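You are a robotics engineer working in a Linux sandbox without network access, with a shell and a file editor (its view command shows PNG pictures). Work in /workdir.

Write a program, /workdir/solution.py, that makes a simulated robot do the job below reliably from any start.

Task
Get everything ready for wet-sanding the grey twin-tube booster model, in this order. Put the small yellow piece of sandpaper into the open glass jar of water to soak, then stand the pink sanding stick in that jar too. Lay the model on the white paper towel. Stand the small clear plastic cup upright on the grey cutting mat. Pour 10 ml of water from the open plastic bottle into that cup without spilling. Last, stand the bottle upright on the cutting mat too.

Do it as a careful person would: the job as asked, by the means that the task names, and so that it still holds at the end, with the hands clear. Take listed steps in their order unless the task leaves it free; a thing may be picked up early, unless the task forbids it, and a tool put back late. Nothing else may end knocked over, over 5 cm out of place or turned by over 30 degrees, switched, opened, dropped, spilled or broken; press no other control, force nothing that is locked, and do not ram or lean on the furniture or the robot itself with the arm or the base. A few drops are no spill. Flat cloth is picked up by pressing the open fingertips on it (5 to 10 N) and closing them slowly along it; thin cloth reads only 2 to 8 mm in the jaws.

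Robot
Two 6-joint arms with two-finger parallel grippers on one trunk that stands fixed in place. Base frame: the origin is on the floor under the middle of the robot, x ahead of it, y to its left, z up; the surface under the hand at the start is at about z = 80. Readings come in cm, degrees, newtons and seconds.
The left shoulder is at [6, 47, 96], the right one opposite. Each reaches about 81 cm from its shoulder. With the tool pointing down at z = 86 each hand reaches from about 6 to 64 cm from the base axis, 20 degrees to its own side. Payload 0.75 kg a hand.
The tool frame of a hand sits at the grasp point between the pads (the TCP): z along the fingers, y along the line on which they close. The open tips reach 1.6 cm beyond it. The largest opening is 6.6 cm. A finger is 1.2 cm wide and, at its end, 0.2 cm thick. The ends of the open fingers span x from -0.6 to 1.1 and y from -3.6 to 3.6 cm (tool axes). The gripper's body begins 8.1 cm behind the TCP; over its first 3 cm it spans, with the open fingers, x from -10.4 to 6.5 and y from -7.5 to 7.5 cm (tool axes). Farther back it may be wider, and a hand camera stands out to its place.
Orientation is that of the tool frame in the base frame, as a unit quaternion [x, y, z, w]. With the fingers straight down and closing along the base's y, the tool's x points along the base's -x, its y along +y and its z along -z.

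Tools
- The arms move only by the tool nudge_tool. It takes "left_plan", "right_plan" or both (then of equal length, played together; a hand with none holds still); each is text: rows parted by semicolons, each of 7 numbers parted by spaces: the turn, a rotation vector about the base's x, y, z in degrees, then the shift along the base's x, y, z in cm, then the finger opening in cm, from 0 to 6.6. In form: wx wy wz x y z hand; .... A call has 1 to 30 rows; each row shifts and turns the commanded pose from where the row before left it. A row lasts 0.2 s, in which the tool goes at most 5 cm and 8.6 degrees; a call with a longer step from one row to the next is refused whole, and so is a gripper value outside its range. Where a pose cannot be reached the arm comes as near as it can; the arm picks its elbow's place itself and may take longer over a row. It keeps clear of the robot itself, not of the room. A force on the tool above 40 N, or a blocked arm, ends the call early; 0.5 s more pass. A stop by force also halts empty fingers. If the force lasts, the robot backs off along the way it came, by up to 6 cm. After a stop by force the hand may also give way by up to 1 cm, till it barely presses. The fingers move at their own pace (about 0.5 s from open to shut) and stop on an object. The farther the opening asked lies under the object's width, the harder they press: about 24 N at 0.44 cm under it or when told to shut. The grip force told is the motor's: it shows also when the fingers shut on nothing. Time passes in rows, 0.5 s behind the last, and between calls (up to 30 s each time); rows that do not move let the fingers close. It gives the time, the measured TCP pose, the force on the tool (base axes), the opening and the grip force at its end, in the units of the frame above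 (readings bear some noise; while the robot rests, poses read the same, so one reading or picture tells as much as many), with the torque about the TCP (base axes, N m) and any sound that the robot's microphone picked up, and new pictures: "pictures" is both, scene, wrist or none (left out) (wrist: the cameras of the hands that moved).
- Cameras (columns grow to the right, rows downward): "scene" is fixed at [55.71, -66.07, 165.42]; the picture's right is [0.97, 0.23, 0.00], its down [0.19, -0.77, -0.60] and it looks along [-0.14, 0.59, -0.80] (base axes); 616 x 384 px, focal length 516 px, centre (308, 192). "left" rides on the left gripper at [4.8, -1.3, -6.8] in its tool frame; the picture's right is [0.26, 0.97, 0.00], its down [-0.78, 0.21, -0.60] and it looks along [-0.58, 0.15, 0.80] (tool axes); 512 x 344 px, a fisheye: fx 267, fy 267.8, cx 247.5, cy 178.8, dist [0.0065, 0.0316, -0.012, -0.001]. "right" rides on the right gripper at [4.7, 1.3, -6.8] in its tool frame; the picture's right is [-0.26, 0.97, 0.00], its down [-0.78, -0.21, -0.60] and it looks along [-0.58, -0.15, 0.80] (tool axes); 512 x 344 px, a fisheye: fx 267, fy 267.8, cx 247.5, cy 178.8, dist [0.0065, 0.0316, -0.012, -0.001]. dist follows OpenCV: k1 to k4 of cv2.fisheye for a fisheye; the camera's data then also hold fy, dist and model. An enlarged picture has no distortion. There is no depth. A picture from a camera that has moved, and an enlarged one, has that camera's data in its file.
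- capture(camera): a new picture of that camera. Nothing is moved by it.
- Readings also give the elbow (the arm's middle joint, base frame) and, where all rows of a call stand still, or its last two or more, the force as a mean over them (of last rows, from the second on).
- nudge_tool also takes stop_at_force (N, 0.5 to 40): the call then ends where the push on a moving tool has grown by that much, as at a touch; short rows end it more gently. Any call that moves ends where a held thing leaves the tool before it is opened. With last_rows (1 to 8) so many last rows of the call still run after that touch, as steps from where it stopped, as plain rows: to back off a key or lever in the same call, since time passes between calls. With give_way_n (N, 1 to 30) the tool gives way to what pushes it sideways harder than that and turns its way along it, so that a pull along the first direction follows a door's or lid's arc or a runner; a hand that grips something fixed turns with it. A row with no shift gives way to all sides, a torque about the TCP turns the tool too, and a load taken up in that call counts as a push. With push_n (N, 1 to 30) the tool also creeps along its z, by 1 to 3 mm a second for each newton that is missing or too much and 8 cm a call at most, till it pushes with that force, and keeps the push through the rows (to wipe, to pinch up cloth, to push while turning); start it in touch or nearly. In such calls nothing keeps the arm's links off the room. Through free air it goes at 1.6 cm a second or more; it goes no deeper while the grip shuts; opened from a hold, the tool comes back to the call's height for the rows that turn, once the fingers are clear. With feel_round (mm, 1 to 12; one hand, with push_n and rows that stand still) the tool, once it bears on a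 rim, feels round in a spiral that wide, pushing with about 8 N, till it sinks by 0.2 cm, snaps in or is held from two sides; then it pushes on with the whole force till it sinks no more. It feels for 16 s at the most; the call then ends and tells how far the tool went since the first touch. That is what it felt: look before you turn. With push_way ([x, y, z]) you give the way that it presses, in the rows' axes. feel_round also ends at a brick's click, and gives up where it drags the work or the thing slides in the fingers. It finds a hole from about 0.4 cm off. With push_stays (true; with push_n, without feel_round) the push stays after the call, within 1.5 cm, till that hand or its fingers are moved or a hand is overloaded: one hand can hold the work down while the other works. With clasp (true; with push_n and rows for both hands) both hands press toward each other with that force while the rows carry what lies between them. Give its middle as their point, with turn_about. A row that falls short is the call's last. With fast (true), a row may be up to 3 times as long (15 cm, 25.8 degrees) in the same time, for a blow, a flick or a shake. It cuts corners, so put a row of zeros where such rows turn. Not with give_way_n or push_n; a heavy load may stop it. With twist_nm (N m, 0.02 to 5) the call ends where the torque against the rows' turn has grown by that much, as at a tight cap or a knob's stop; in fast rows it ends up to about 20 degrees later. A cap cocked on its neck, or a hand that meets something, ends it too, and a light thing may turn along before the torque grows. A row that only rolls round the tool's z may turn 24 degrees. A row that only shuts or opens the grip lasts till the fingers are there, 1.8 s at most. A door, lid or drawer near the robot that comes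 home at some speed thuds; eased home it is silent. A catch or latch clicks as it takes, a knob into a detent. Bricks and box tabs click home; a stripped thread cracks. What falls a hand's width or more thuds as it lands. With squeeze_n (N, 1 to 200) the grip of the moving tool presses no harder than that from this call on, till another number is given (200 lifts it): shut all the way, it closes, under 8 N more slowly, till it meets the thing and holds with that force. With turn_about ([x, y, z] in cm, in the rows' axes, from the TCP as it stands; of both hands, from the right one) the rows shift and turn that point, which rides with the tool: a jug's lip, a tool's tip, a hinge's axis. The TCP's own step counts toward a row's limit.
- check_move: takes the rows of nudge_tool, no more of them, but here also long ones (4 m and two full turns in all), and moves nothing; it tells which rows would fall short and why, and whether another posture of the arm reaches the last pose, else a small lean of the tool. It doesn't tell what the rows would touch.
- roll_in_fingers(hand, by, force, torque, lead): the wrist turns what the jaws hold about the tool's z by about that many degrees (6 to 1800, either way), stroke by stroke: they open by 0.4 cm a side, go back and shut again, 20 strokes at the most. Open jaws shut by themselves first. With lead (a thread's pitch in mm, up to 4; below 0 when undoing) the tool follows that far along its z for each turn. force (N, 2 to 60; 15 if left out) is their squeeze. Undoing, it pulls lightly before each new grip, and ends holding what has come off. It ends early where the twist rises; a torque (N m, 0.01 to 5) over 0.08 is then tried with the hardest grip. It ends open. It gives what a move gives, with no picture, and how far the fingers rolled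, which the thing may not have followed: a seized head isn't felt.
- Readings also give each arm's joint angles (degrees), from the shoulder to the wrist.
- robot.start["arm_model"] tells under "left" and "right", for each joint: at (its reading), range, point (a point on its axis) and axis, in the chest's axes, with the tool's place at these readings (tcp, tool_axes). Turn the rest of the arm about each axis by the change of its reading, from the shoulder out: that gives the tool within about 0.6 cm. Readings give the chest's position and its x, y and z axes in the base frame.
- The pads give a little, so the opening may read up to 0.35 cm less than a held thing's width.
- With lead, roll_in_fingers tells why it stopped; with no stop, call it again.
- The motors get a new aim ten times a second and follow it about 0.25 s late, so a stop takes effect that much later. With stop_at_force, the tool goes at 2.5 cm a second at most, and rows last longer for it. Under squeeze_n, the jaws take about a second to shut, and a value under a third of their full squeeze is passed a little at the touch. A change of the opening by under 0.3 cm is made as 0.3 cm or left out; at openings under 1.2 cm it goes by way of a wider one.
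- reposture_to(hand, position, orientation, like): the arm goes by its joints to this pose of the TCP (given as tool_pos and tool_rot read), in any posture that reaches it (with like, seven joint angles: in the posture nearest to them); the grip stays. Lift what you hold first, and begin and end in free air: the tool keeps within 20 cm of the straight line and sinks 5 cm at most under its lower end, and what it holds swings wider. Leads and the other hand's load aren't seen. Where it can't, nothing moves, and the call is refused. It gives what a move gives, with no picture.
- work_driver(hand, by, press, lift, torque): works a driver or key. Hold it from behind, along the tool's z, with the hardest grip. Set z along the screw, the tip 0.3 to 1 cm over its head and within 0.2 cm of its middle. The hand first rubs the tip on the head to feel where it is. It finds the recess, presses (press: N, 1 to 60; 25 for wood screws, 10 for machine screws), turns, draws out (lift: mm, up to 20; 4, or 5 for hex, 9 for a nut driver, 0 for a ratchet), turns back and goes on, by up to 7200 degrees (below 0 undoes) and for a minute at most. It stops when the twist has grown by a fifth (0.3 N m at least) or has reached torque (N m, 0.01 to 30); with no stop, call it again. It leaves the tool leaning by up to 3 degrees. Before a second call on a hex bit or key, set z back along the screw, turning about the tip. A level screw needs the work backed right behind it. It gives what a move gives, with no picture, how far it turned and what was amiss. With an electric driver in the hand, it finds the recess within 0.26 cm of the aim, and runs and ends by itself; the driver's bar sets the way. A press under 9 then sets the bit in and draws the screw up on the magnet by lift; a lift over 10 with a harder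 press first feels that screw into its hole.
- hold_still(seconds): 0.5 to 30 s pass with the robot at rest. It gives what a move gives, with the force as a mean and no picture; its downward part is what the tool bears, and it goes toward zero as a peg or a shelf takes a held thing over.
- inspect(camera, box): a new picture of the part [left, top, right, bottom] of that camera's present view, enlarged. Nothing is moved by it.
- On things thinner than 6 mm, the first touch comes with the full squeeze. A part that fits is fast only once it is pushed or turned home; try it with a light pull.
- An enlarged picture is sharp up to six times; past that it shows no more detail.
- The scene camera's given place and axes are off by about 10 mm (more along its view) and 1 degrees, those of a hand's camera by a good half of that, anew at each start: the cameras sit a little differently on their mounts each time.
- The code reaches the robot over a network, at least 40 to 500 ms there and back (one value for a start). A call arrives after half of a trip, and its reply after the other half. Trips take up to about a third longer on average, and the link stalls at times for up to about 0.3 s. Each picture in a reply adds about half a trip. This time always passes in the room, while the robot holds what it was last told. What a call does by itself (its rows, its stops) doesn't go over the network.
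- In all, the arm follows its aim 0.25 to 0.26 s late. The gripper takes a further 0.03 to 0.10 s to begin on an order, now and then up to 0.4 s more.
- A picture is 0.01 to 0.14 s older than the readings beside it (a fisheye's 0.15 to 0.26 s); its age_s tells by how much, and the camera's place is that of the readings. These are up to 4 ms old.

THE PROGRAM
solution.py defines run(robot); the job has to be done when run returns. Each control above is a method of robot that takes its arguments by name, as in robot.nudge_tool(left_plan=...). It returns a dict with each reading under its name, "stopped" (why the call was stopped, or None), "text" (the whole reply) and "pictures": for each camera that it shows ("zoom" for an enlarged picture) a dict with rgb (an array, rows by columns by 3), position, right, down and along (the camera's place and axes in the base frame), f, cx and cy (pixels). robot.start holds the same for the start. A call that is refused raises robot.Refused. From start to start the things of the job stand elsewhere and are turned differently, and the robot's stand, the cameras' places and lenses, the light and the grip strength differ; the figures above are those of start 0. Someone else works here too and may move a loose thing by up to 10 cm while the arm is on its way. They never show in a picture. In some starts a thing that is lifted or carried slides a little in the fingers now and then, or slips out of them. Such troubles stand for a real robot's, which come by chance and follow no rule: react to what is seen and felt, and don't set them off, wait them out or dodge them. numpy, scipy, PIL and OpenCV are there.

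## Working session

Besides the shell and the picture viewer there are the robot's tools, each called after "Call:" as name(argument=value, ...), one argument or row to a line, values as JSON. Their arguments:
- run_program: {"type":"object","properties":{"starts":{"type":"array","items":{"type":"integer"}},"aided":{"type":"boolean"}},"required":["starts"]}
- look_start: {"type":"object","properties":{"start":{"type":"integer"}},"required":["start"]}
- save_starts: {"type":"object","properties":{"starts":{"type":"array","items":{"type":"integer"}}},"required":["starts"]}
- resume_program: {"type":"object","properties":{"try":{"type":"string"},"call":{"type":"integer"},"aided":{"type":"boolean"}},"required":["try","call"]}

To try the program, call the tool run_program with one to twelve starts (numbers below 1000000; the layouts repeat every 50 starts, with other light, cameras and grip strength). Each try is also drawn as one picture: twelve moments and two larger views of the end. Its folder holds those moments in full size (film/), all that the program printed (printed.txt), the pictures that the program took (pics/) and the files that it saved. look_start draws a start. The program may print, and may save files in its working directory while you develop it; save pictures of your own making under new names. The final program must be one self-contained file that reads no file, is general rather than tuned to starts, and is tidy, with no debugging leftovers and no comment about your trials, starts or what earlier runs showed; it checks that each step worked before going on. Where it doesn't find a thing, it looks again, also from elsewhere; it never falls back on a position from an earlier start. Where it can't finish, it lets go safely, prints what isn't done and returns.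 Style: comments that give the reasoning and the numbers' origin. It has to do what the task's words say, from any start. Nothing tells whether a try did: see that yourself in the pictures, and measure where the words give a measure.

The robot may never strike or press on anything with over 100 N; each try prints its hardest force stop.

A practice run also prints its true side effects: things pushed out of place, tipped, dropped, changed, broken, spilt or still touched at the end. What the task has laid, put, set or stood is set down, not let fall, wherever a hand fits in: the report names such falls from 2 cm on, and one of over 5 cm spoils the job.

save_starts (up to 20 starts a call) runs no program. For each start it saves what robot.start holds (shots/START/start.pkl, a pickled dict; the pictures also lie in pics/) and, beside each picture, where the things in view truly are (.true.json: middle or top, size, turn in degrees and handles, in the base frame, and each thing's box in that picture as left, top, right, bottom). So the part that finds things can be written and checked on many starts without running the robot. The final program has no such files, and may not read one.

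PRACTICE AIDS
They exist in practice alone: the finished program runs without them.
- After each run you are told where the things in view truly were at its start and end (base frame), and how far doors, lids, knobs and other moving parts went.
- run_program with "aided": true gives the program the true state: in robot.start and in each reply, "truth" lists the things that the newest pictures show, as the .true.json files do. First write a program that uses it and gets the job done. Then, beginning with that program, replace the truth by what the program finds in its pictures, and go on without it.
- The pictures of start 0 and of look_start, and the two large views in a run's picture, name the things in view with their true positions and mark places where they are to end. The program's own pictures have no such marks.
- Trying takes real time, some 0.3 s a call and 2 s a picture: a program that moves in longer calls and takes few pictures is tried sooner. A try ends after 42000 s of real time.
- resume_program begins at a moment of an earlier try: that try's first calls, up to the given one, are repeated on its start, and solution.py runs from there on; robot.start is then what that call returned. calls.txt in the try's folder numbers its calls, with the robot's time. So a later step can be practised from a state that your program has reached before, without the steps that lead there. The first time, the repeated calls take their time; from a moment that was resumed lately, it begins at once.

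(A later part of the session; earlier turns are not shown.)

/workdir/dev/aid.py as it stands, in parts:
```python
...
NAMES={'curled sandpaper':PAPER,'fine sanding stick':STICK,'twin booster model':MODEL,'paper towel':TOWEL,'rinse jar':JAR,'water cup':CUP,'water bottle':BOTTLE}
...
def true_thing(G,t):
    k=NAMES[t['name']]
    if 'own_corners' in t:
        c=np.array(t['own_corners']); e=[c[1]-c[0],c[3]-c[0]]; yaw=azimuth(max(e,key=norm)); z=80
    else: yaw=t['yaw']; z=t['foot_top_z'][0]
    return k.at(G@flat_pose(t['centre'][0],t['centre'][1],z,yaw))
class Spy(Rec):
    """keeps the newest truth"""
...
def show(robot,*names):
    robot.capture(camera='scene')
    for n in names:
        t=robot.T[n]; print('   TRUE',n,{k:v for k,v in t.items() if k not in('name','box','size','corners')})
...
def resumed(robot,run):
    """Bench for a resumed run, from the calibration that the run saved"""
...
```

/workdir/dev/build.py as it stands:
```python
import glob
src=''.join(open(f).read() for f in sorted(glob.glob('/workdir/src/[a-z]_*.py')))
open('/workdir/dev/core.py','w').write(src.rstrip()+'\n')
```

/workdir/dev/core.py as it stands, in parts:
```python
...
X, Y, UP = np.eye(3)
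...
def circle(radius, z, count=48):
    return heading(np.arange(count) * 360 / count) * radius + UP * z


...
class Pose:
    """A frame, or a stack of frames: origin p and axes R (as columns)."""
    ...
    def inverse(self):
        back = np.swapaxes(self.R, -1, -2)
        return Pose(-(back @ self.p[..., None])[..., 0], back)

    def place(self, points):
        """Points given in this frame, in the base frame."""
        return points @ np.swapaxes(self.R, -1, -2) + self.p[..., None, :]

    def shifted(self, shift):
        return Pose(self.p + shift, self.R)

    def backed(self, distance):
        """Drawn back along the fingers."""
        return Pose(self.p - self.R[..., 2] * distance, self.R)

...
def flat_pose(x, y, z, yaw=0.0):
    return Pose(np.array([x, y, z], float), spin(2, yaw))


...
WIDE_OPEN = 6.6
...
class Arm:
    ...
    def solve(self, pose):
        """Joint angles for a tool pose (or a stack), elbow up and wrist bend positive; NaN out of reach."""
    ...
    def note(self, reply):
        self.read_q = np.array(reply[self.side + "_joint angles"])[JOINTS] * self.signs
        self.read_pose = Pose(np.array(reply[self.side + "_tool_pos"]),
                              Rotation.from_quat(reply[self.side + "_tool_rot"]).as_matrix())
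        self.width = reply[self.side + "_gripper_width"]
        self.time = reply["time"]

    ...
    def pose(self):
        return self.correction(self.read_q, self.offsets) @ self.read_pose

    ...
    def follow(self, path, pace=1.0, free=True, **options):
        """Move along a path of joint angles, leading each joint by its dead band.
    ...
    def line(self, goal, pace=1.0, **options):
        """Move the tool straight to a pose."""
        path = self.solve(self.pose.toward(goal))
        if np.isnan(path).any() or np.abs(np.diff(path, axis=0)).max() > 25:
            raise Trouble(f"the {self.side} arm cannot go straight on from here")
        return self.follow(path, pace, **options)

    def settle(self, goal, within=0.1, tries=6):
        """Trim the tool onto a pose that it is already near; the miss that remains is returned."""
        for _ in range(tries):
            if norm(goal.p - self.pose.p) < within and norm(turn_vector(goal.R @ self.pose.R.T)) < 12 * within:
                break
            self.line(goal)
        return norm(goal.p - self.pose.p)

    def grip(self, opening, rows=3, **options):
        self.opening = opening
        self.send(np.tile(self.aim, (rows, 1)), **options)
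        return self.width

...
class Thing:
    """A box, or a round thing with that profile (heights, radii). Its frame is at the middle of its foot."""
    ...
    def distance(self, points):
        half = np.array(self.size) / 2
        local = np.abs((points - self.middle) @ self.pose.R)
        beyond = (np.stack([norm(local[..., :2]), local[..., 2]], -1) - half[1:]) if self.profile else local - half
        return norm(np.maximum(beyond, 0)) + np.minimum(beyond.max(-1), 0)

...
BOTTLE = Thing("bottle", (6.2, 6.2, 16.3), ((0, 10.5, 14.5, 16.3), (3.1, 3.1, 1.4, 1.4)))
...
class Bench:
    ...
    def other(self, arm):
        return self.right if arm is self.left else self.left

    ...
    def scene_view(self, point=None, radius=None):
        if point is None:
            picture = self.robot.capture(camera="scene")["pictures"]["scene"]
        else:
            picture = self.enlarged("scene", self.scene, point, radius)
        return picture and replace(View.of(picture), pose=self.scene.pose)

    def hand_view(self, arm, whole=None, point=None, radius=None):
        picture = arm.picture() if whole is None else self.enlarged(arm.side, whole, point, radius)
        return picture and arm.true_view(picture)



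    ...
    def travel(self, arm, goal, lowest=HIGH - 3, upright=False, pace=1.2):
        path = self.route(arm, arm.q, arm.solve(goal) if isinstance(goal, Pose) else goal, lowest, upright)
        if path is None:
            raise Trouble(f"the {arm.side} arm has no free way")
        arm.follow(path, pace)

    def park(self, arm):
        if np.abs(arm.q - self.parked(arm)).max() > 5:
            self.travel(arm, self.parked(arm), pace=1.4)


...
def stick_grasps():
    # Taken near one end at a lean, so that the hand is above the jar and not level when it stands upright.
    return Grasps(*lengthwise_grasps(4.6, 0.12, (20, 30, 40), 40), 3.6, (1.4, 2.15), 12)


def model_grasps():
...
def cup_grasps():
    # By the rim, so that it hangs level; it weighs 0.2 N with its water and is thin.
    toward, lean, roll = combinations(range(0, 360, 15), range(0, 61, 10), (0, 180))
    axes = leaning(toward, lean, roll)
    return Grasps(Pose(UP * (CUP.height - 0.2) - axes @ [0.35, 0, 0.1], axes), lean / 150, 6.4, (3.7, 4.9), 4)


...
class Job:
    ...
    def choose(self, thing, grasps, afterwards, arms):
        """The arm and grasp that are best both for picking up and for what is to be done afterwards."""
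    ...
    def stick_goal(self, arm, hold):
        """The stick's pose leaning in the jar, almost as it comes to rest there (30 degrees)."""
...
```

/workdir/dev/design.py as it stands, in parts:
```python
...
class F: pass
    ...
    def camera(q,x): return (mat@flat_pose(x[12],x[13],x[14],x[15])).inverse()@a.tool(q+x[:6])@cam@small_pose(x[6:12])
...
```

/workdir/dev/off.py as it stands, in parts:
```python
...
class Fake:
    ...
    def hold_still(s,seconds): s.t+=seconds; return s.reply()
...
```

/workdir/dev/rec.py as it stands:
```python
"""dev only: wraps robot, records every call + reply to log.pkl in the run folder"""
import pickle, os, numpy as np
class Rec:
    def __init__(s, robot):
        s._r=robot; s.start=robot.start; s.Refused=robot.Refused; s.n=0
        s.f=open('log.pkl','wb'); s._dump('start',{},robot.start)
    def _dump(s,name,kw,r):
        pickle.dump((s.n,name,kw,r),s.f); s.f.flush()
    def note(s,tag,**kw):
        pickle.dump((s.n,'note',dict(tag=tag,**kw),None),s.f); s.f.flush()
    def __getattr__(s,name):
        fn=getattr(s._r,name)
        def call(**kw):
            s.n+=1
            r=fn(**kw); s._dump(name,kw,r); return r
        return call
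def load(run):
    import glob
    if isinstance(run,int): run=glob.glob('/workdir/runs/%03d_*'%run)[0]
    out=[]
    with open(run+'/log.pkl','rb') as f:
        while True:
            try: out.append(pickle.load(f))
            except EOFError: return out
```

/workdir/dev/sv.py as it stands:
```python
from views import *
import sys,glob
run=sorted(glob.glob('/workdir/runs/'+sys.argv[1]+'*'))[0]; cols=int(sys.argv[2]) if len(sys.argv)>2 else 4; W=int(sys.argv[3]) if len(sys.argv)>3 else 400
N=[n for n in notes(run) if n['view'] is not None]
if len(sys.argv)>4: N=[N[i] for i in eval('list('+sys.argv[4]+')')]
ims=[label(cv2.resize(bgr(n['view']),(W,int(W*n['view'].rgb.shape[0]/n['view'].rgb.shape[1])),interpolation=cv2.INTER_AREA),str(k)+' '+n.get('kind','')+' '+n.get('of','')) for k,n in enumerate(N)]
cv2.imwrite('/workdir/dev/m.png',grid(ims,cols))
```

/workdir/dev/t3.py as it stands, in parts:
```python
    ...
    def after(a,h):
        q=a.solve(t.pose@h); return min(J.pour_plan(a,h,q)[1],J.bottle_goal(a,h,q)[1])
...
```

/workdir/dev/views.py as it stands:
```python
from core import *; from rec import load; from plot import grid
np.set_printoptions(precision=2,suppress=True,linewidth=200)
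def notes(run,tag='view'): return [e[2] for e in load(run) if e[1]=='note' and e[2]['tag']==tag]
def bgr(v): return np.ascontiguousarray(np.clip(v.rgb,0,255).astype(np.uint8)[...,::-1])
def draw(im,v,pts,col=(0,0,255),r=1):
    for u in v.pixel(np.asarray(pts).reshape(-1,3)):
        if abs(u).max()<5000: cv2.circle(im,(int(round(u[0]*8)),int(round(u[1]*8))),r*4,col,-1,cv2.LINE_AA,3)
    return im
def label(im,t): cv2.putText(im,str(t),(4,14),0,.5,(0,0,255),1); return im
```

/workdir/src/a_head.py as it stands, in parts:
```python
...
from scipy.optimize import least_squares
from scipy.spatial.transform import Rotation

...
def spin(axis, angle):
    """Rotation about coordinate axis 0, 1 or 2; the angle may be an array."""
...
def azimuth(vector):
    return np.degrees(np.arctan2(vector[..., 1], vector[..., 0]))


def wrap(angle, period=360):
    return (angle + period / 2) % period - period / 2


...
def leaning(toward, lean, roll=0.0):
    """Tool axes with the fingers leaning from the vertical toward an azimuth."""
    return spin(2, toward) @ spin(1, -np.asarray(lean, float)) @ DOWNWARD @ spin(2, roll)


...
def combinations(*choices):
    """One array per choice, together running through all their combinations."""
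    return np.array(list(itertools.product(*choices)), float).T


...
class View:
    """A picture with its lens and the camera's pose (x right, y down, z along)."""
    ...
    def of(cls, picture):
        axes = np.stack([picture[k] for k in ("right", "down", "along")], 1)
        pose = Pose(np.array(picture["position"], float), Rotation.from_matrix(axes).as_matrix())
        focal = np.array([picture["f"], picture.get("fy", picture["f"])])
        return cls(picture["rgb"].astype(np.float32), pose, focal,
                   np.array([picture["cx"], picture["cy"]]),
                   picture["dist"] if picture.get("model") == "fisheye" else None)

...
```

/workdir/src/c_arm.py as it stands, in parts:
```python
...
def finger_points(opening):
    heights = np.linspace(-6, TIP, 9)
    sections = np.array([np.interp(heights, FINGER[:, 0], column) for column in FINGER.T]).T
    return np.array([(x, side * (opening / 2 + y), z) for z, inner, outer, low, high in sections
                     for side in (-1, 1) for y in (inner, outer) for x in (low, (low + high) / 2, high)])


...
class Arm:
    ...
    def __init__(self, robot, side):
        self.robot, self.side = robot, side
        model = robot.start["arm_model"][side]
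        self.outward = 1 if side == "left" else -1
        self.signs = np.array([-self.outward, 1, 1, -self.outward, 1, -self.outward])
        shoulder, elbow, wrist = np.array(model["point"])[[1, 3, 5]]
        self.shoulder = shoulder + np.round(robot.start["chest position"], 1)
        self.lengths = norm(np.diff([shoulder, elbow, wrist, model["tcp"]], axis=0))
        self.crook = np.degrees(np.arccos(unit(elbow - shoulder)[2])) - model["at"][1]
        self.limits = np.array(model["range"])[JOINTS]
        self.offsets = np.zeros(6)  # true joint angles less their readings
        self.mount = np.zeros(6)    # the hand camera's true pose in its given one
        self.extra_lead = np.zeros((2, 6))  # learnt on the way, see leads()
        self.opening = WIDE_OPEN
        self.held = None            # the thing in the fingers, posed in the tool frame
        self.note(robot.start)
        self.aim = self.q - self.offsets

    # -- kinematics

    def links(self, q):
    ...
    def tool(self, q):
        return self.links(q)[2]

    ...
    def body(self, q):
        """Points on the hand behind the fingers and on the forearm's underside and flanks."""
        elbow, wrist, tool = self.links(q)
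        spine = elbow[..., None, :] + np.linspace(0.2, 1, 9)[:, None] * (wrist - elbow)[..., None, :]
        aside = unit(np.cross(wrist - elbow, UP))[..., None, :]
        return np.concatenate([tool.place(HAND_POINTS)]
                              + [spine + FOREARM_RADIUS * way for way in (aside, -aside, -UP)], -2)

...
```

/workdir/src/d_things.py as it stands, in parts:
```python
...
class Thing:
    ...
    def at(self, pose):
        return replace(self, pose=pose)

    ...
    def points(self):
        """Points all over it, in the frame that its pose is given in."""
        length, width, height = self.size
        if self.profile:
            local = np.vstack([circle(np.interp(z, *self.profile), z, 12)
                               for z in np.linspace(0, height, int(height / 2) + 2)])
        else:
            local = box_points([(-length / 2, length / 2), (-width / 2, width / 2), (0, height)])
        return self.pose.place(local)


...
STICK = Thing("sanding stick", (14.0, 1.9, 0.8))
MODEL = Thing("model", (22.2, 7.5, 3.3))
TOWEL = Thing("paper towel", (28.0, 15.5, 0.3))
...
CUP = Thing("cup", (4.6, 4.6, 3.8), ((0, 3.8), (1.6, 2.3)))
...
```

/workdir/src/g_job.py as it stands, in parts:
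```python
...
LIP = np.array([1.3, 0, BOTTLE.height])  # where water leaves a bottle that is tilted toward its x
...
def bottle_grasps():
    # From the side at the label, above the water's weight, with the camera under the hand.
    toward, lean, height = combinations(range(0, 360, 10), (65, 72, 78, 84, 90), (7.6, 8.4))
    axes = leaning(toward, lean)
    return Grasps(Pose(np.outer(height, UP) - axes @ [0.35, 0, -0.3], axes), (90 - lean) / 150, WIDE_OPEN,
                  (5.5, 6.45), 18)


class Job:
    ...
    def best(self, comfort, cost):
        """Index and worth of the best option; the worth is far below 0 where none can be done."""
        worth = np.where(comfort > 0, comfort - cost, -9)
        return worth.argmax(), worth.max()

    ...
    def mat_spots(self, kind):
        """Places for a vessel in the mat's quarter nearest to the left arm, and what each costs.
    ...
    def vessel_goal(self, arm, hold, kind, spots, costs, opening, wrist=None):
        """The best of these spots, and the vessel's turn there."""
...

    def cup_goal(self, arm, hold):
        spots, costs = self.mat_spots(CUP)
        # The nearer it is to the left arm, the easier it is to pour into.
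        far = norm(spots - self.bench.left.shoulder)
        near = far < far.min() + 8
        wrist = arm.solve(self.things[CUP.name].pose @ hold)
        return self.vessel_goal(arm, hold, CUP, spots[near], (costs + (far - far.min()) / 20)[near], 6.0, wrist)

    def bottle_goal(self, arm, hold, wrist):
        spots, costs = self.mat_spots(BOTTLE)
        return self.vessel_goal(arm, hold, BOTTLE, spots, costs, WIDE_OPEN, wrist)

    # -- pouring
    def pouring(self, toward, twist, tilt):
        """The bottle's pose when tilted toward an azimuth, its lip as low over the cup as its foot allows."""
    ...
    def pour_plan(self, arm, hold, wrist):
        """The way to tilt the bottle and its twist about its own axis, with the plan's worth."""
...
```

```bash
cd /workdir && sed -i 's/        if self.profile:\n            local/XX/' src/d_things.py && python3 - <<'E'
s=open('src/d_things.py').read()
s=s.replace('''            local = np.vstack([circle(np.interp(z, *self.profile), z, 12)
                               for z in np.linspace(0, height, int(height / 2) + 2)])''','''            heights = np.linspace(0, height, int(height / 2) + 2)
            local = np.vstack([np.zeros(3)] + [circle(np.interp(z, *self.profile), z, 10) for z in heights])''')
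open('src/d_things.py','w').write(s)
E
python3 dev/build.py; cat > solution.py <<'E'
import sys; sys.path.insert(0,'/workdir/dev')
from aid import *
def run(robot):
    robot=Spy(robot); b,G=resumed(robot,'009_start3'); J=Job(b); del b.things['sandpaper']
    robot.capture(camera='scene'); b.things[TOWEL.name]=true_thing(G,robot.T['paper towel']); b.things['jar']=true_thing(G,robot.T['rinse jar'])
    snap=lambda p,r: robot.note('view',view=b.scene_view(np.array(p),r))
    F=lambda a:(robot.last[a.side+'_force'],robot.last[a.side+'_finger_force'])
    def take(kind,gr,goal,name):
        t=b.things[kind.name]; a,h=J.choose(t,gr,lambda a,h:goal(a,h)[1],b.arms); g=t.pose@h; b.park(b.other(a))
        a.opening=gr.opening; b.travel(a,g.backed(10)); a.line(g.backed(3)); print(kind.name,a.side,'settle',a.settle(g.backed(3)))
        a.line(g,.3,free=False); print(' at',a.pose.p-g.p,F(a)); snap(g.p,6)
        a.grip(0,6,squeeze_n=gr.squeeze); print(' width',a.width,F(a)); h=t.pose.inverse()@a.pose
        a.line(a.pose.shifted(4*UP),.4); print(' lifted',a.width); show(robot,name); robot.note('view',view=b.hand_view(a))
        del b.things[kind.name]; a.held=kind.at(h.inverse()); return a,h
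    a,h=take(STICK,stick_grasps(),J.stick_goal,'fine sanding stick')
    jar=b.things['jar']; S,w=J.stick_goal(a,h); g=S@h; foot=S.place(np.array([[-np.sign(h.p[0])*7,0,.4]]))[0]
    over=g.shifted(jar.pose.p+9.2*UP-foot); b.travel(a,over,lowest=0); print(a.settle(over)); snap(jar.middle+UP*5,9); robot.note('view',view=b.hand_view(a))
    a.line(g,.3,free=False); print(' in',a.pose.p-g.p,F(a),a.width); show(robot,'fine sanding stick')
    a.grip(3.6,4); a.held=None; show(robot,'fine sanding stick'); a.line(g.backed(6),.5); b.things[STICK.name]=STICK.at(S); snap(jar.middle+UP*3,9);robot.note('view',view=b.hand_view(a))
    for kind,gr,goal,name,op in ((MODEL,model_grasps(),J.model_goal,'twin booster model',3.9),(CUP,cup_grasps(),J.cup_goal,'water cup',6)):
        a,h=take(kind,gr,goal,name); S,w=goal(a,h); g=S@h
        b.travel(a,g.shifted(4*UP),lowest=0,upright=True,pace=.7); a.line(g.shifted(UP),.4); a.settle(g.shifted(UP)); show(robot,name)
        a.line(g.shifted(-.1*UP),.2,free=False); print(' down',a.pose.p-g.p,F(a),a.width); a.grip(op,4); a.held=None; a.line(g.backed(7),.5); b.things[kind.name]=kind.at(S)
        show(robot,name); print(G.inverse().place(S.p[None])); snap(S.p,12 if kind is MODEL else 5); w=b.hand_view(a); robot.note('view',view=b.hand_view(a,w,S.p+2*UP,4) if kind is CUP else w)
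    b.park(a)
    pickle.dump(dict(G=G,things=b.things,mat=b.mat,scene=b.scene,cal=[(a.offsets,a.mount) for a in b.arms]),open('cal.pkl','wb'))
E
tail -1 runs/013_start3/calls.txt
```

```text
80 140.1 s nudge_tool
```

Call:
resume_program(
  try="013_start3",
  call=80,
  aided=true,
)

```text
start 3: the program crashed; ended at 256 s after 61 calls; force stops 0; side effects: water cup is still touched; picture: runs/014_start3/film.png
truly, at the start (base frame, cm): curled sandpaper middle [33.5, -16.5, 80.2], its own corners [[33.5, -13.6, 80.0], [30.8, -17.6, 80.0], [33.6, -19.4, 80.0], [36.2, -15.4, 80.0]], 100% lying open; rinse jar middle [41.7, -13.8, 83.7], turned -61.0 degrees; fine sanding stick middle [29.0, 6.8, 80.4], turned -133.0 degrees; twin booster model middle [60.3, -10.4, 81.8], turned -126.0 degrees; paper towel middle [41.0, -37.0, 80.0], its own corners [[32.4, -23.6, 80.3], [34.1, -51.4, 80.1], [49.6, -50.5, 80.0], [47.9, -22.6, 80.3]], 100% lying open; water cup middle [45.5, -2.8, 81.9], turned 175.0 degrees; cutting mat top [67.5, -9.0, 80.2], turned -90.0 degrees; water bottle middle [38.4, 22.2, 88.1], turned 86.0 degrees; unpainted model wing middle [55.0, 22.5, 80.2], turned -95.0 degrees; cutting mat middle [67.2, -14.9, 80.1], turned -90.0 degrees; display base middle [58.0, -47.5, 81.0], turned -90.0 degrees; black clamp handle middle [62.5, 15.5, 80.7], turned to -0.0 degrees (shut 0.0, open 40.0); stirring stick middle [51.5, 32.0, 80.1], turned -87.0 degrees; spring clamp middle [63.7, 16.7, 80.6], turned -52.0 degrees
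truly, at the end (base frame, cm): rinse jar middle [41.7, -13.6, 83.7], turned -59.0 degrees; fine sanding stick middle [42.3, -15.3, 87.5], turned -68.0 degrees; twin booster model middle [41.1, -36.9, 81.7], turned -86.0 degrees; paper towel middle [41.0, -37.0, 80.0], its own corners [[32.4, -23.6, 80.4], [34.1, -51.5, 80.1], [49.6, -50.5, 80.0], [47.9, -22.6, 80.3]], 100% lying open; water cup middle [45.7, -2.8, 86.4], turned 176.0 degrees; cutting mat top [67.5, -9.0, 80.2], turned -90.0 degrees; water bottle middle [38.4, 22.2, 88.1], turned 86.0 degrees; cutting mat middle [67.2, -14.9, 80.1], turned -90.0 degrees; black clamp handle middle [62.5, 15.5, 80.7], turned to -0.0 degrees (shut 0.0, open 40.0); spring clamp middle [63.7, 16.7, 80.6], turned -52.0 degrees; unpainted model wing middle [55.0, 22.5, 80.2], turned -95.0 degrees; primer jar lid middle [77.8, 3.6, 85.3], turned -73.0 degrees; primer jar middle [77.8, 3.6, 83.0], turned -73.0 degrees; bottle cap middle [74.1, 15.2, 80.5], turned -90.0 degrees; stirring stick middle [51.5, 32.0, 80.1], turned -87.0 degrees; primed model wing middle [66.5, 29.0, 80.2], turned -82.0 degrees
truly, parts that move: black clamp handle turns from 0 (shut) to 40 (open) degrees: -0 at the start, -0 to -0 on the way, -0 at the end; shaker switch turns from -13 (shut) to 13 (open) degrees: -13 at the start, -13 to -13 on the way, -13 at the end
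sanding stick right settle 0.078685537479749
 at [-0.04 -0.04 -0.01] ([-3.1, -11.9, 7.2], 0.0)
 width 1.61 ([-3.4, -7.7, 5.2], 10.6)
 lifted 1.61
   TRUE fine sanding stick {'centre': [29.0, 7.1, 84.7], 'yaw': -133.0, 'tilt': 1, 'foot_top_z': [84.2, 85.2]}
0.09836856724455778
 in [0.03 0.04 0.21] ([3.8, 4.1, 8.2], 11.4) 1.56
   TRUE fine sanding stick {'centre': [42.1, -14.6, 86.9], 'yaw': -69.0, 'tilt': 66, 'foot_top_z': [80.4, 93.5]}
   TRUE fine sanding stick {'centre': [42.3, -15.3, 87.5], 'yaw': -68.0, 'tilt': 56, 'foot_top_z': [81.4, 93.5]}
model right settle 0.08255116095140999
 at [-0.11  0.05 -0.26] ([-10.1, -8.4, 3.5], 0.0)
 width 2.94 ([-18.2, -12.7, 3.1], 13.7)
 lifted 2.94
   TRUE twin booster model {'centre': [60.3, -10.5, 85.9], 'yaw': -126.0, 'tilt': 0, 'foot_top_z': [84.2, 87.5]}
   TRUE twin booster model {'centre': [41.0, -36.9, 82.7], 'yaw': -86.0, 'tilt': 0, 'foot_top_z': [81.0, 84.3]}
 down [ 0.05 -0.03 -0.04] ([3.0, -0.4, 8.1], 14.2) 2.94
   TRUE twin booster model {'centre': [41.1, -36.9, 81.7], 'yaw': -86.0, 'tilt': 0, 'foot_top_z': [80.0, 83.3]}
[[ 41.  -37.   80.1]]
cup left settle 0.09704208445368412
 at [ 0.03  0.05 -0.15] ([-12.4, 16.5, 3.5], 0.0)
 width 4.06 ([-6.0, 9.6, 2.9], 4.1)
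 lifted 4.06
   TRUE water cup {'centre': [45.7, -2.8, 86.3], 'yaw': 176.0, 'tilt': 1, 'foot_top_z': [84.4, 88.2]}
Traceback (most recent call last):
  File "solution.py", line 21, in run
    a,h=take(kind,gr,goal,name); S,w=goal(a,h); g=S@h
                                     ~~~~^^^^^
  File "/workdir/dev/core.py", line 967, in cup_goal
    wrist = arm.solve(self.things[CUP.name].pose @ hold)
                      ~~~~~~~~~~~^^^^^^^^^^
KeyError: 'cup'
```

```bash
cd /workdir && python3 - <<'E'
s=open('src/g_job.py').read()
s=s.replace("def cup_goal(self, arm, hold):","def cup_goal(self, arm, hold, wrist):").replace("        wrist = arm.solve(self.things[CUP.name].pose @ hold)\n","")
s=s.replace('''        spots, costs = self.mat_spots(BOTTLE)
        return self.vessel_goal(arm, hold, BOTTLE, spots, costs, WIDE_OPEN, wrist)''','''        spots, costs = self.mat_spots(BOTTLE)
        free = self.things[CUP.name].distance(spots) > 4.8
        return self.vessel_goal(arm, hold, BOTTLE, spots[free], costs[free], WIDE_OPEN, wrist)''')
open('src/g_job.py','w').write(s)
E
python3 dev/build.py; cd dev; python3 -c "
from views import *
for e in load(14):
    if e[1]!='note' and e[0]>40: print(80+e[0],e[1],list(e[2])[:1],end='; ')"; cd ..
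cat > solution.py <<'E'
import sys; sys.path.insert(0,'/workdir/dev')
from aid import *
def run(robot):
    robot=Spy(robot); b,G=resumed(robot,'009_start3'); J=Job(b); del b.things['sandpaper']
    robot.capture(camera='scene')
    for n in ('rinse jar','twin booster model'): b.things[NAMES[n].name]=true_thing(G,robot.T[n])
    b.things[STICK.name]=Thing(STICK.name,(6,6,14),((0,14),(3,3))).at(flat_pose(42.8,-17,80))
    snap=lambda p,r: robot.note('view',view=b.scene_view(np.array(p),r))
    F=lambda a:(robot.last[a.side+'_force'],robot.last[a.side+'_finger_force'])
    def take(kind,gr,after,name,arms):
        t=b.things[kind.name]; a,h=J.choose(t,gr,lambda a,h:after(a,h,a.solve(t.pose@h)),arms); g=t.pose@h; b.park(b.other(a))
        a.opening=gr.opening; b.travel(a,g.backed(10)); robot.note('view',view=b.hand_view(a)); a.line(g.backed(3.5)); print(kind.name,a.side,'settle',a.settle(g.backed(3.5)),a.q)
        a.line(g,.3,free=False); print(' at',a.pose.p-g.p,F(a)); snap(g.p,9)
        a.grip(0,6,squeeze_n=gr.squeeze); print(' width',a.width,F(a)); h=t.pose.inverse()@a.pose; show(robot,name)
        a.line(a.pose.shifted(4*UP),.4); print(' lifted',a.width,a.pose.p-g.p,F(a)); show(robot,name); robot.note('view',view=b.hand_view(a))
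        del b.things[kind.name]; a.held=kind.at(h.inverse()); return a,h
    a,h=take(CUP,cup_grasps(),lambda *x:J.cup_goal(*x)[1],'water cup',b.arms); S,w=J.cup_goal(a,h,a.q); g=S@h
    b.travel(a,g.shifted(4*UP),lowest=0,upright=True,pace=.7); a.line(g.shifted(UP),.4); a.settle(g.shifted(UP)); show(robot,'water cup')
    a.line(g.shifted(-.1*UP),.2,free=False); print(' down',a.pose.p-g.p,F(a),a.width); a.grip(6,4); a.held=None; a.line(g.backed(7),.5); b.things['cup']=CUP.at(S)
    show(robot,'water cup'); print(G.inverse().place(S.p[None])); snap(S.p,5); w=b.hand_view(a); robot.note('view',view=b.hand_view(a,w,S.p+2*UP,4))
    a,h=take(BOTTLE,bottle_grasps(),lambda *x:min(J.pour_plan(*x)[1],J.bottle_goal(*x)[1]),'water bottle',[b.left])
    (tw,tt),w=J.pour_plan(a,h,a.q); print('pour',tw,tt,w)
    b.travel(a,J.pouring(tw,tt,0.)@h,lowest=0,upright=True,pace=.7)
    a.follow(a.solve(J.pouring(tw,tt,np.arange(0,56,2.))@h),.5); print(a.settle(J.pouring(tw,tt,54.)@h),F(a),a.q,a.extra_lead); show(robot,'water bottle'); snap(S.p+5*UP,13)
    print(G.inverse().place(J.pouring(tw,tt,54.).place(np.array([[0,0,8.15]]))))
    pickle.dump(dict(G=G,things=b.things,mat=b.mat,scene=b.scene,cal=[(a.offsets,a.mount) for a in b.arms],h=h,plan=(tw,tt),aims=[(x.aim,x.extra_lead) for x in b.arms]),open('cal.pkl','wb'))
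E
```

```text
121 nudge_tool ['right_plan']; 122 nudge_tool ['right_plan']; 123 nudge_tool ['right_plan']; 124 nudge_tool ['right_plan']; 125 nudge_tool ['right_plan']; 126 capture ['camera']; 127 nudge_tool ['right_plan']; 128 nudge_tool ['right_plan']; 129 nudge_tool ['right_plan']; 130 capture ['camera']; 131 inspect ['camera']; 132 nudge_tool ['right_plan']; 133 nudge_tool ['right_plan']; 134 nudge_tool ['left_plan']; 135 nudge_tool ['left_plan']; 136 nudge_tool ['left_plan']; 137 inspect ['camera']; 138 nudge_tool ['left_plan']; 139 nudge_tool ['left_plan']; 140 capture ['camera']; 141 nudge_tool ['left_plan']; 
```

Call:
resume_program(
  try="014_start3",
  call=133,
  aided=true,
)

```text
start 3: the program ran to its end; ended at 322 s after 47 calls; force stops 0; side effects: water bottle tipped; water bottle is still touched; picture: runs/015_start3/film.png
truly, at the start (base frame, cm): curled sandpaper middle [33.5, -16.5, 80.2], its own corners [[33.5, -13.6, 80.0], [30.8, -17.6, 80.0], [33.6, -19.4, 80.0], [36.2, -15.4, 80.0]], 100% lying open; rinse jar middle [41.7, -13.8, 83.7], turned -61.0 degrees; fine sanding stick middle [29.0, 6.8, 80.4], turned -133.0 degrees; twin booster model middle [60.3, -10.4, 81.8], turned -126.0 degrees; paper towel middle [41.0, -37.0, 80.0], its own corners [[32.4, -23.6, 80.3], [34.1, -51.4, 80.1], [49.6, -50.5, 80.0], [47.9, -22.6, 80.3]], 100% lying open; water cup middle [45.5, -2.8, 81.9], turned 175.0 degrees; cutting mat top [67.5, -9.0, 80.2], turned -90.0 degrees; water bottle middle [38.4, 22.2, 88.1], turned 86.0 degrees; unpainted model wing middle [55.0, 22.5, 80.2], turned -95.0 degrees; cutting mat middle [67.2, -14.9, 80.1], turned -90.0 degrees; display base middle [58.0, -47.5, 81.0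], turned -90.0 degrees; black clamp handle middle [62.5, 15.5, 80.7], turned to -0.0 degrees (shut 0.0, open 40.0); stirring stick middle [51.5, 32.0, 80.1], turned -87.0 degrees; spring clamp middle [63.7, 16.7, 80.6], turned -52.0 degrees
truly, at the end (base frame, cm): rinse jar middle [41.7, -13.6, 83.7], turned -59.0 degrees; fine sanding stick middle [42.2, -15.0, 87.0], turned -68.0 degrees; twin booster model middle [41.1, -36.8, 81.7], turned -86.0 degrees; paper towel middle [41.2, -37.0, 80.0], its own corners [[32.4, -23.7, 80.4], [34.5, -51.6, 80.1], [49.9, -50.4, 80.0], [47.8, -22.5, 80.3]], 100% lying open; water cup middle [55.5, 2.7, 82.1], turned 169.0 degrees; cutting mat top [67.5, -9.0, 80.2], turned -90.0 degrees; water bottle middle [47.1, -2.0, 88.8], turned 63.0 degrees; black clamp handle middle [62.5, 15.5, 80.7], turned to -0.0 degrees (shut 0.0, open 40.0); cutting mat middle [67.2, -14.9, 80.1], turned -90.0 degrees; spring clamp middle [63.7, 16.7, 80.6], turned -52.0 degrees; unpainted model wing middle [55.0, 22.5, 80.2], turned -95.0 degrees; primer jar lid middle [77.8, 3.6, 85.3], turned -73.0 degrees; primer jar middle [77.8, 3.6, 83.0], turned -73.0 degrees; bottle cap middle [74.1, 15.2, 80.5], turned -90.0 degrees; stirring stick middle [51.5, 32.0, 80.1], turned -87.0 degrees; primed model wing middle [66.5, 29.0, 80.2], turned -82.0 degrees
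truly, parts that move: black clamp handle turns from 0 (shut) to 40 (open) degrees: -0 at the start, -0 to -0 on the way, -0 at the end; shaker switch turns from -13 (shut) to 13 (open) degrees: -13 at the start, -13 to -13 on the way, -13 at the end; shaker jar holder turns from -50 (shut) to 50 (open) degrees: 0 at the start, 0 to 0 on the way, 0 at the end; booth fan switch turns from -13 (shut) to 13 (open) degrees: -13 at the start, -13 to -13 on the way, -13 at the end; booth light switch turns from -13 (shut) to 13 (open) degrees: -13 at the start, -13 to -13 on the way, -13 at the end
cup left settle 0.08574844881225675 [-56.99  37.16  81.54  30.95  26.54 -44.73]
 at [ 0.04 -0.05 -0.19] ([-11.9, 16.2, 3.4], 0.0)
 width 4.08 ([-6.8, 9.6, 4.5], 4.9)
   TRUE water cup {'centre': [45.5, -2.8, 81.9], 'yaw': 175.0, 'tilt': 0, 'foot_top_z': [80.0, 83.8]}
 lifted 4.08 [ 0.28 -0.36  4.33] ([-1.9, 2.3, -9.9], 4.5)
   TRUE water cup {'centre': [45.6, -2.9, 86.2], 'yaw': 175.0, 'tilt': 0, 'foot_top_z': [84.3, 88.1]}
   TRUE water cup {'centre': [55.5, 2.7, 83.1], 'yaw': 169.0, 'tilt': 0, 'foot_top_z': [81.2, 85.0]}
 down [-0.08  0.01 -0.09] ([5.8, -4.7, 6.9], 3.7) 4.06
   TRUE water cup {'centre': [55.5, 2.7, 82.1], 'yaw': 169.0, 'tilt': 0, 'foot_top_z': [80.2, 84.0]}
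[[55.55  2.8  80.2 ]]
bottle left settle 0.08522988104305397 [ -71.35   26.4   126.02   87.28   77.53 -151.83]
 at [-0.02 -0.03 -0.03] ([-6.6, 10.4, 6.5], 0.1)
 width 5.41 ([-5.5, 8.0, 8.3], 15.0)
   TRUE water bottle {'centre': [38.4, 22.2, 88.2], 'yaw': 86.0, 'tilt': 0, 'foot_top_z': [80.0, 96.3]}
 lifted 5.43 [ 0.02 -0.    3.59] ([3.8, -9.8, -10.7], 13.9)
   TRUE water bottle {'centre': [38.5, 22.5, 89.8], 'yaw': 84.0, 'tilt': 4, 'foot_top_z': [81.4, 98.2]}
pour 30.0 25.19229343630319 0.5496673316080873
0.07585839163599042 ([14.7, -20.3, -7.6], 14.8) [-50.75  37.55  77.31  21.05  19.68 -78.63] [[-0.04 -0.27  0.23  0.65  0.02 -0.86]
 [-0.14 -0.44 -0.13  0.22  0.02 -0.45]]
   TRUE water bottle {'centre': [47.1, -2.0, 88.8], 'yaw': 63.0, 'tilt': 51, 'foot_top_z': [80.6, 96.9]}
[[48.71 -1.26 89.7 ]]
```

```bash
cd /workdir/dev && python3 sv.py 015 3 512
```

```text
(no output)
```

View /workdir/dev/m.png

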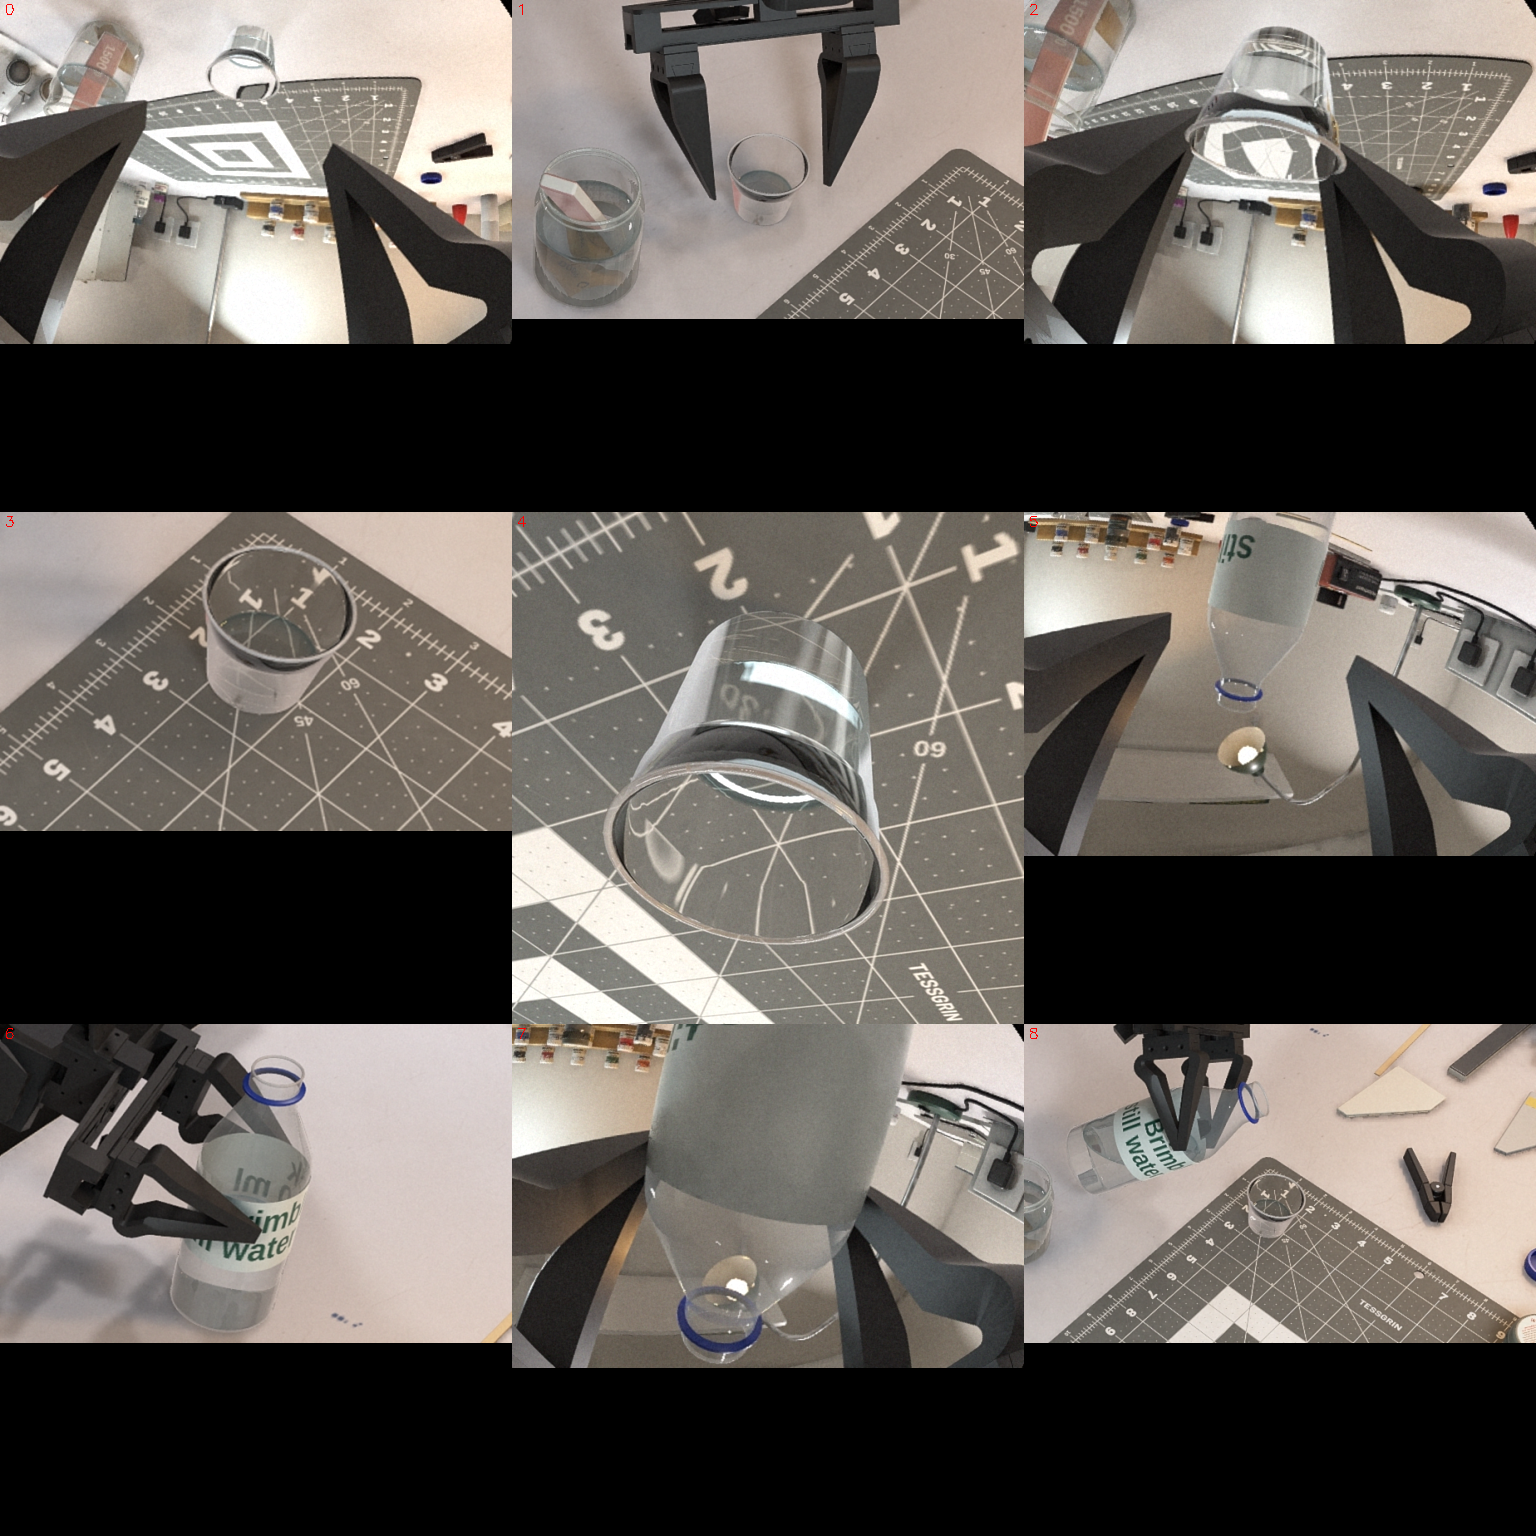

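```bash
cd /workdir/dev; python3 -c "
from views import *
for e in load(15):
    if e[1]!='note' and e[0]>26: print(133+e[0],e[1],list(e[2])[1:2],end='; ')"; cd ..
cat > solution.py <<'E'
import sys; sys.path.insert(0,'/workdir/dev')
from aid import *
def run(robot):
    robot=Spy(robot); b,G=resumed(robot,'015_start3'); J=Job(b); a=b.left
    C=pickle.load(open('/workdir/runs/015_start3/cal.pkl','rb')); h=C['h']
    def st(tag):
        t=robot.T['water bottle']; print(tag,'w',a.width,robot.last['left_finger_force'],'dz %.2f'%(a.pose.p[2]-g.p[2]),t['centre'],t['tilt'],t['foot_top_z'])
    for sq in (18,10,24,200):
        robot.capture(camera='scene'); t=true_thing(G,robot.T['water bottle'])
        if sq==18: R=a.pose.R
        g=Pose(t.pose.p+7.6*UP-R@[.35,0,-.3],R)
        a.line(g,.3); a.settle(g)
        a.grip(0,6,squeeze_n=sq); st(f'shut {sq}')
        for z in (.6,1.2,2,3,4.5):
            a.line(g.shifted(z*UP),.4,pictures='scene'); st(' up')
        robot.hold_still(seconds=5); robot.capture(camera='scene'); st(' wait')
        a.line(a.pose.shifted((80-robot.T['water bottle']['foot_top_z'][0])*UP),.3,free=False); a.grip(6.6,4,pictures='scene'); st(' open')
E
```

```text
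160 inspect ['box']; 161 nudge_tool []; 162 nudge_tool []; 163 nudge_tool ['pictures']; 164 nudge_tool []; 165 nudge_tool []; 166 nudge_tool []; 167 inspect ['box']; 168 nudge_tool ['squeeze_n']; 169 capture []; 170 nudge_tool []; 171 capture []; 172 nudge_tool ['pictures']; 173 nudge_tool []; 174 nudge_tool []; 175 nudge_tool []; 176 nudge_tool []; 177 nudge_tool []; 178 nudge_tool []; 179 capture []; 180 inspect ['box']; 
```

Call:
resume_program(
  try="015_start3",
  call=167,
  aided=true,
)

```text
start 3: the program crashed; ended at 319 s after 15 calls; force stops 0; side effects: water bottle is still touched; picture: runs/016_start3/film.png
truly, at the start (base frame, cm): curled sandpaper middle [33.5, -16.5, 80.2], its own corners [[33.5, -13.6, 80.0], [30.8, -17.6, 80.0], [33.6, -19.4, 80.0], [36.2, -15.4, 80.0]], 100% lying open; rinse jar middle [41.7, -13.8, 83.7], turned -61.0 degrees; fine sanding stick middle [29.0, 6.8, 80.4], turned -133.0 degrees; twin booster model middle [60.3, -10.4, 81.8], turned -126.0 degrees; paper towel middle [41.0, -37.0, 80.0], its own corners [[32.4, -23.6, 80.3], [34.1, -51.4, 80.1], [49.6, -50.5, 80.0], [47.9, -22.6, 80.3]], 100% lying open; water cup middle [45.5, -2.8, 81.9], turned 175.0 degrees; cutting mat top [67.5, -9.0, 80.2], turned -90.0 degrees; water bottle middle [38.4, 22.2, 88.1], turned 86.0 degrees; unpainted model wing middle [55.0, 22.5, 80.2], turned -95.0 degrees; cutting mat middle [67.2, -14.9, 80.1], turned -90.0 degrees; display base middle [58.0, -47.5, 81.0], turned -90.0 degrees; black clamp handle middle [62.5, 15.5, 80.7], turned to -0.0 degrees (shut 0.0, open 40.0); stirring stick middle [51.5, 32.0, 80.1], turned -87.0 degrees; spring clamp middle [63.7, 16.7, 80.6], turned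 -52.0 degrees
truly, at the end (base frame, cm): rinse jar middle [41.7, -13.6, 83.7], turned -59.0 degrees; fine sanding stick middle [42.2, -15.0, 87.0], turned -68.0 degrees; twin booster model middle [41.1, -36.8, 81.7], turned -86.0 degrees; paper towel middle [41.2, -37.0, 80.0], its own corners [[32.4, -23.7, 80.4], [34.5, -51.6, 80.1], [49.9, -50.4, 80.0], [47.8, -22.5, 80.3]], 100% lying open; water cup middle [55.5, 2.7, 82.1], turned 169.0 degrees; cutting mat top [67.5, -9.0, 80.2], turned -90.0 degrees; water bottle middle [38.5, 22.2, 92.7], turned 86.0 degrees; unpainted model wing middle [55.0, 22.5, 80.2], turned -95.0 degrees; stirring stick middle [51.5, 32.0, 80.1], turned -87.0 degrees; coarse sanding stick middle [57.5, 37.0, 80.4], turned -93.0 degrees; black clamp handle middle [62.5, 15.5, 80.7], turned to -0.0 degrees (shut 0.0, open 40.0); spring clamp middle [63.7, 16.7, 80.6], turned -52.0 degrees; shaker switch middle [59.8, 41.6, 83.2], turned to -13.0 degrees (shut -13.0, open 13.0); primed model wing middle [66.5, 29.0, 80.2], turned -82.0 degrees; masking tape strip middle [66.1, 32.0, 80.5], turned -82.0 degrees; paint shaker cord middle [46.6, 55.4, 80.7]
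truly, parts that move: black clamp handle turns from 0 (shut) to 40 (open) degrees: -0 at the start, -0 to -0 on the way, -0 at the end; shaker switch turns from -13 (shut) to 13 (open) degrees: -13 at the start, -13 to -13 on the way, -13 at the end
shut 18 w 5.41 15.3 dz 0.01 [38.3, 22.5, 88.2] 0 [80.0, 96.3]
 up w 5.41 14.7 dz 0.27 [38.3, 22.4, 88.4] 0 [80.2, 96.6]
 up w 5.41 15.4 dz 0.99 [38.2, 22.6, 89.1] 1 [81.0, 97.3]
 up w 5.41 15.3 dz 1.81 [38.3, 22.5, 90.0] 0 [81.8, 98.1]
 up w 5.41 16.1 dz 2.98 [38.2, 22.4, 91.1] 0 [83.0, 99.3]
 up w 5.41 15.1 dz 4.41 [38.4, 22.3, 92.6] 0 [84.4, 100.7]
Traceback (most recent call last):
  File "solution.py", line 16, in run
    robot.hold_still(seconds=5); robot.capture(camera='scene'); st(' wait')
                                                                ~~^^^^^^^^^
  File "solution.py", line 7, in st
    t=robot.T['water bottle']; print(tag,'w',a.width,robot.last['left_finger_force'],'dz %.2f'%(a.pose.p[2]-g.p[2]),t['centre'],t['tilt'],t['foot_top_z'])
                                                     ~~~~~~~~~~^^^^^^^^^^^^^^^^^^^^^
KeyError: 'left_finger_force'
```

```bash
cd /workdir && python3 - <<'E'
s=open('src/c_arm.py').read()
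s=s.replace('''        self.aim = self.q - self.offsets

    # -- kinematics''','''        self.aim = self.q - self.offsets
        self.camera = self.read_pose.inverse() @ View.of(robot.start["pictures"][side]).pose  # in the tool frame

    # -- kinematics''')
open('src/c_arm.py','w').write(s)
s=open('src/g_job.py').read()
s+='''
    def watching(self, arm, toward, pourer):
        """A posture from which the arm's camera looks into the cup, past the bottle's mouth.

        At 25 degrees from the vertical the water's far edge shows, and shifts well as the water rises.
        """
        target = self.things[CUP.name].pose.p + 2.5 * UP
        way, lean, roll, ahead, distance = combinations(range(0, 360, 15), range(0, 61, 10), range(0, 360, 20),
                                                        (18, 32, 46), (22, 27))
        axes = leaning(way, lean, roll)
        sight = (axes @ spin(1, -ahead))[..., 2]  # between the open fingers, toward the tool's -x
        slant, beside = np.degrees(np.arccos(-sight[:, 2])), np.abs(wrap(azimuth(-sight) - toward))
        some = (np.abs(slant - 25) < 5) & (beside < 105)
        poses = Pose(target - distance[:, None] * sight - axes @ arm.camera.p, axes)[some]
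        comfort = self.bench.comfort(arm, [(poses, WIDE_OPEN, None, ())])
        for k in np.flatnonzero(comfort > 0):
            q = arm.solve(poses[k])
            gap = pourer.query(np.vstack([arm.body(q), poses[k].place(finger_points(WIDE_OPEN))]))[0].min()
            comfort[k] = min(comfort[k], (gap - 2.5) / 3)
        k, worth = self.best(comfort, (beside / 300 + (distance - 22) / 50 + np.abs(slant - 25) / 50)[some])
        return arm.solve(poses[k]), worth
'''
open('src/g_job.py','w').write(s)
s=open('src/a_head.py').read()
s=s.replace("from scipy.spatial.transform","from scipy.spatial import cKDTree\nfrom scipy.spatial.transform")
open('src/a_head.py','w').write(s)
E
python3 dev/build.py
cat > solution.py <<'E'
import sys; sys.path.insert(0,'/workdir/dev')
from aid import *
def run(robot):
    robot=Spy(robot); b,G=resumed(robot,'015_start3'); J=Job(b); a=b.left; a.opening=0; r=b.right
    robot.capture(camera='scene'); t=true_thing(G,robot.T['water bottle']); h=t.pose.inverse()@a.pose; a.held=BOTTLE.at(h.inverse())
    (tw,tt),w=J.pour_plan(a,h,a.q); print('pour',tw,tt,w,h.p)
    Q=a.solve(J.pouring(tw,tt,np.arange(0,97,8.))@h); T=a.tool(Q)
    tree=cKDTree(np.concatenate([a.body(Q),T.place(finger_points(6.2)),T.place(a.held.points)],1).reshape(-1,3))
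    q,w=J.watching(r,tw,tree); print('watch',q,w); cup=b.things['cup']
    b.travel(r,q); W=b.hand_view(r); robot.note('view',view=W,kind='whole'); print('cam',W.pose.p-cup.pose.p)
    def look(tag):
        robot.note('view',view=b.hand_view(r,W,cup.pose.p+2.8*UP,3.6),kind='cup',of=tag,time=a.time,tool=a.pose)
    look('empty')
    b.travel(a,J.pouring(tw,tt,0.)@h,lowest=0,upright=True,pace=.7)
    a.follow(a.solve(J.pouring(tw,tt,np.arange(0,73,2.))@h),.5); a.settle(J.pouring(tw,tt,72.)@h)
    pickle.dump(dict(G=G,things=b.things,mat=b.mat,scene=b.scene,cal=[(a.offsets,a.mount) for a in b.arms],h=h,plan=(tw,tt),aims=[(x.aim,x.extra_lead) for x in b.arms],n=robot.n),open('cal.pkl','wb'))
    robot.note('view',view=b.hand_view(a),kind='own')
    for tilt in np.arange(76,85.1,1):
        rep=a.line(J.pouring(tw,tt,tilt)@h,.3); B=a.pose@h.inverse(); tl=np.degrees(np.arccos(B.R[2,2]))
        look('%.1f'%tl); robot.note('view',view=b.scene_view(cup.pose.p+4*UP,6),kind='side',of='%.1f'%tl)
        print(tilt,round(tl,2),a.time,(B.place((spin(2,-tt)@LIP)[None])[0]-cup.pose.p),robot.T['water bottle']['tilt'],[l for l in rep['text'].split('\n') if 'sound' in l or 'hear' in l])
    a.line(J.pouring(tw,tt,74.)@h,.6); robot.hold_still(seconds=2); look('end')
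E
```

```text
(no output)
```

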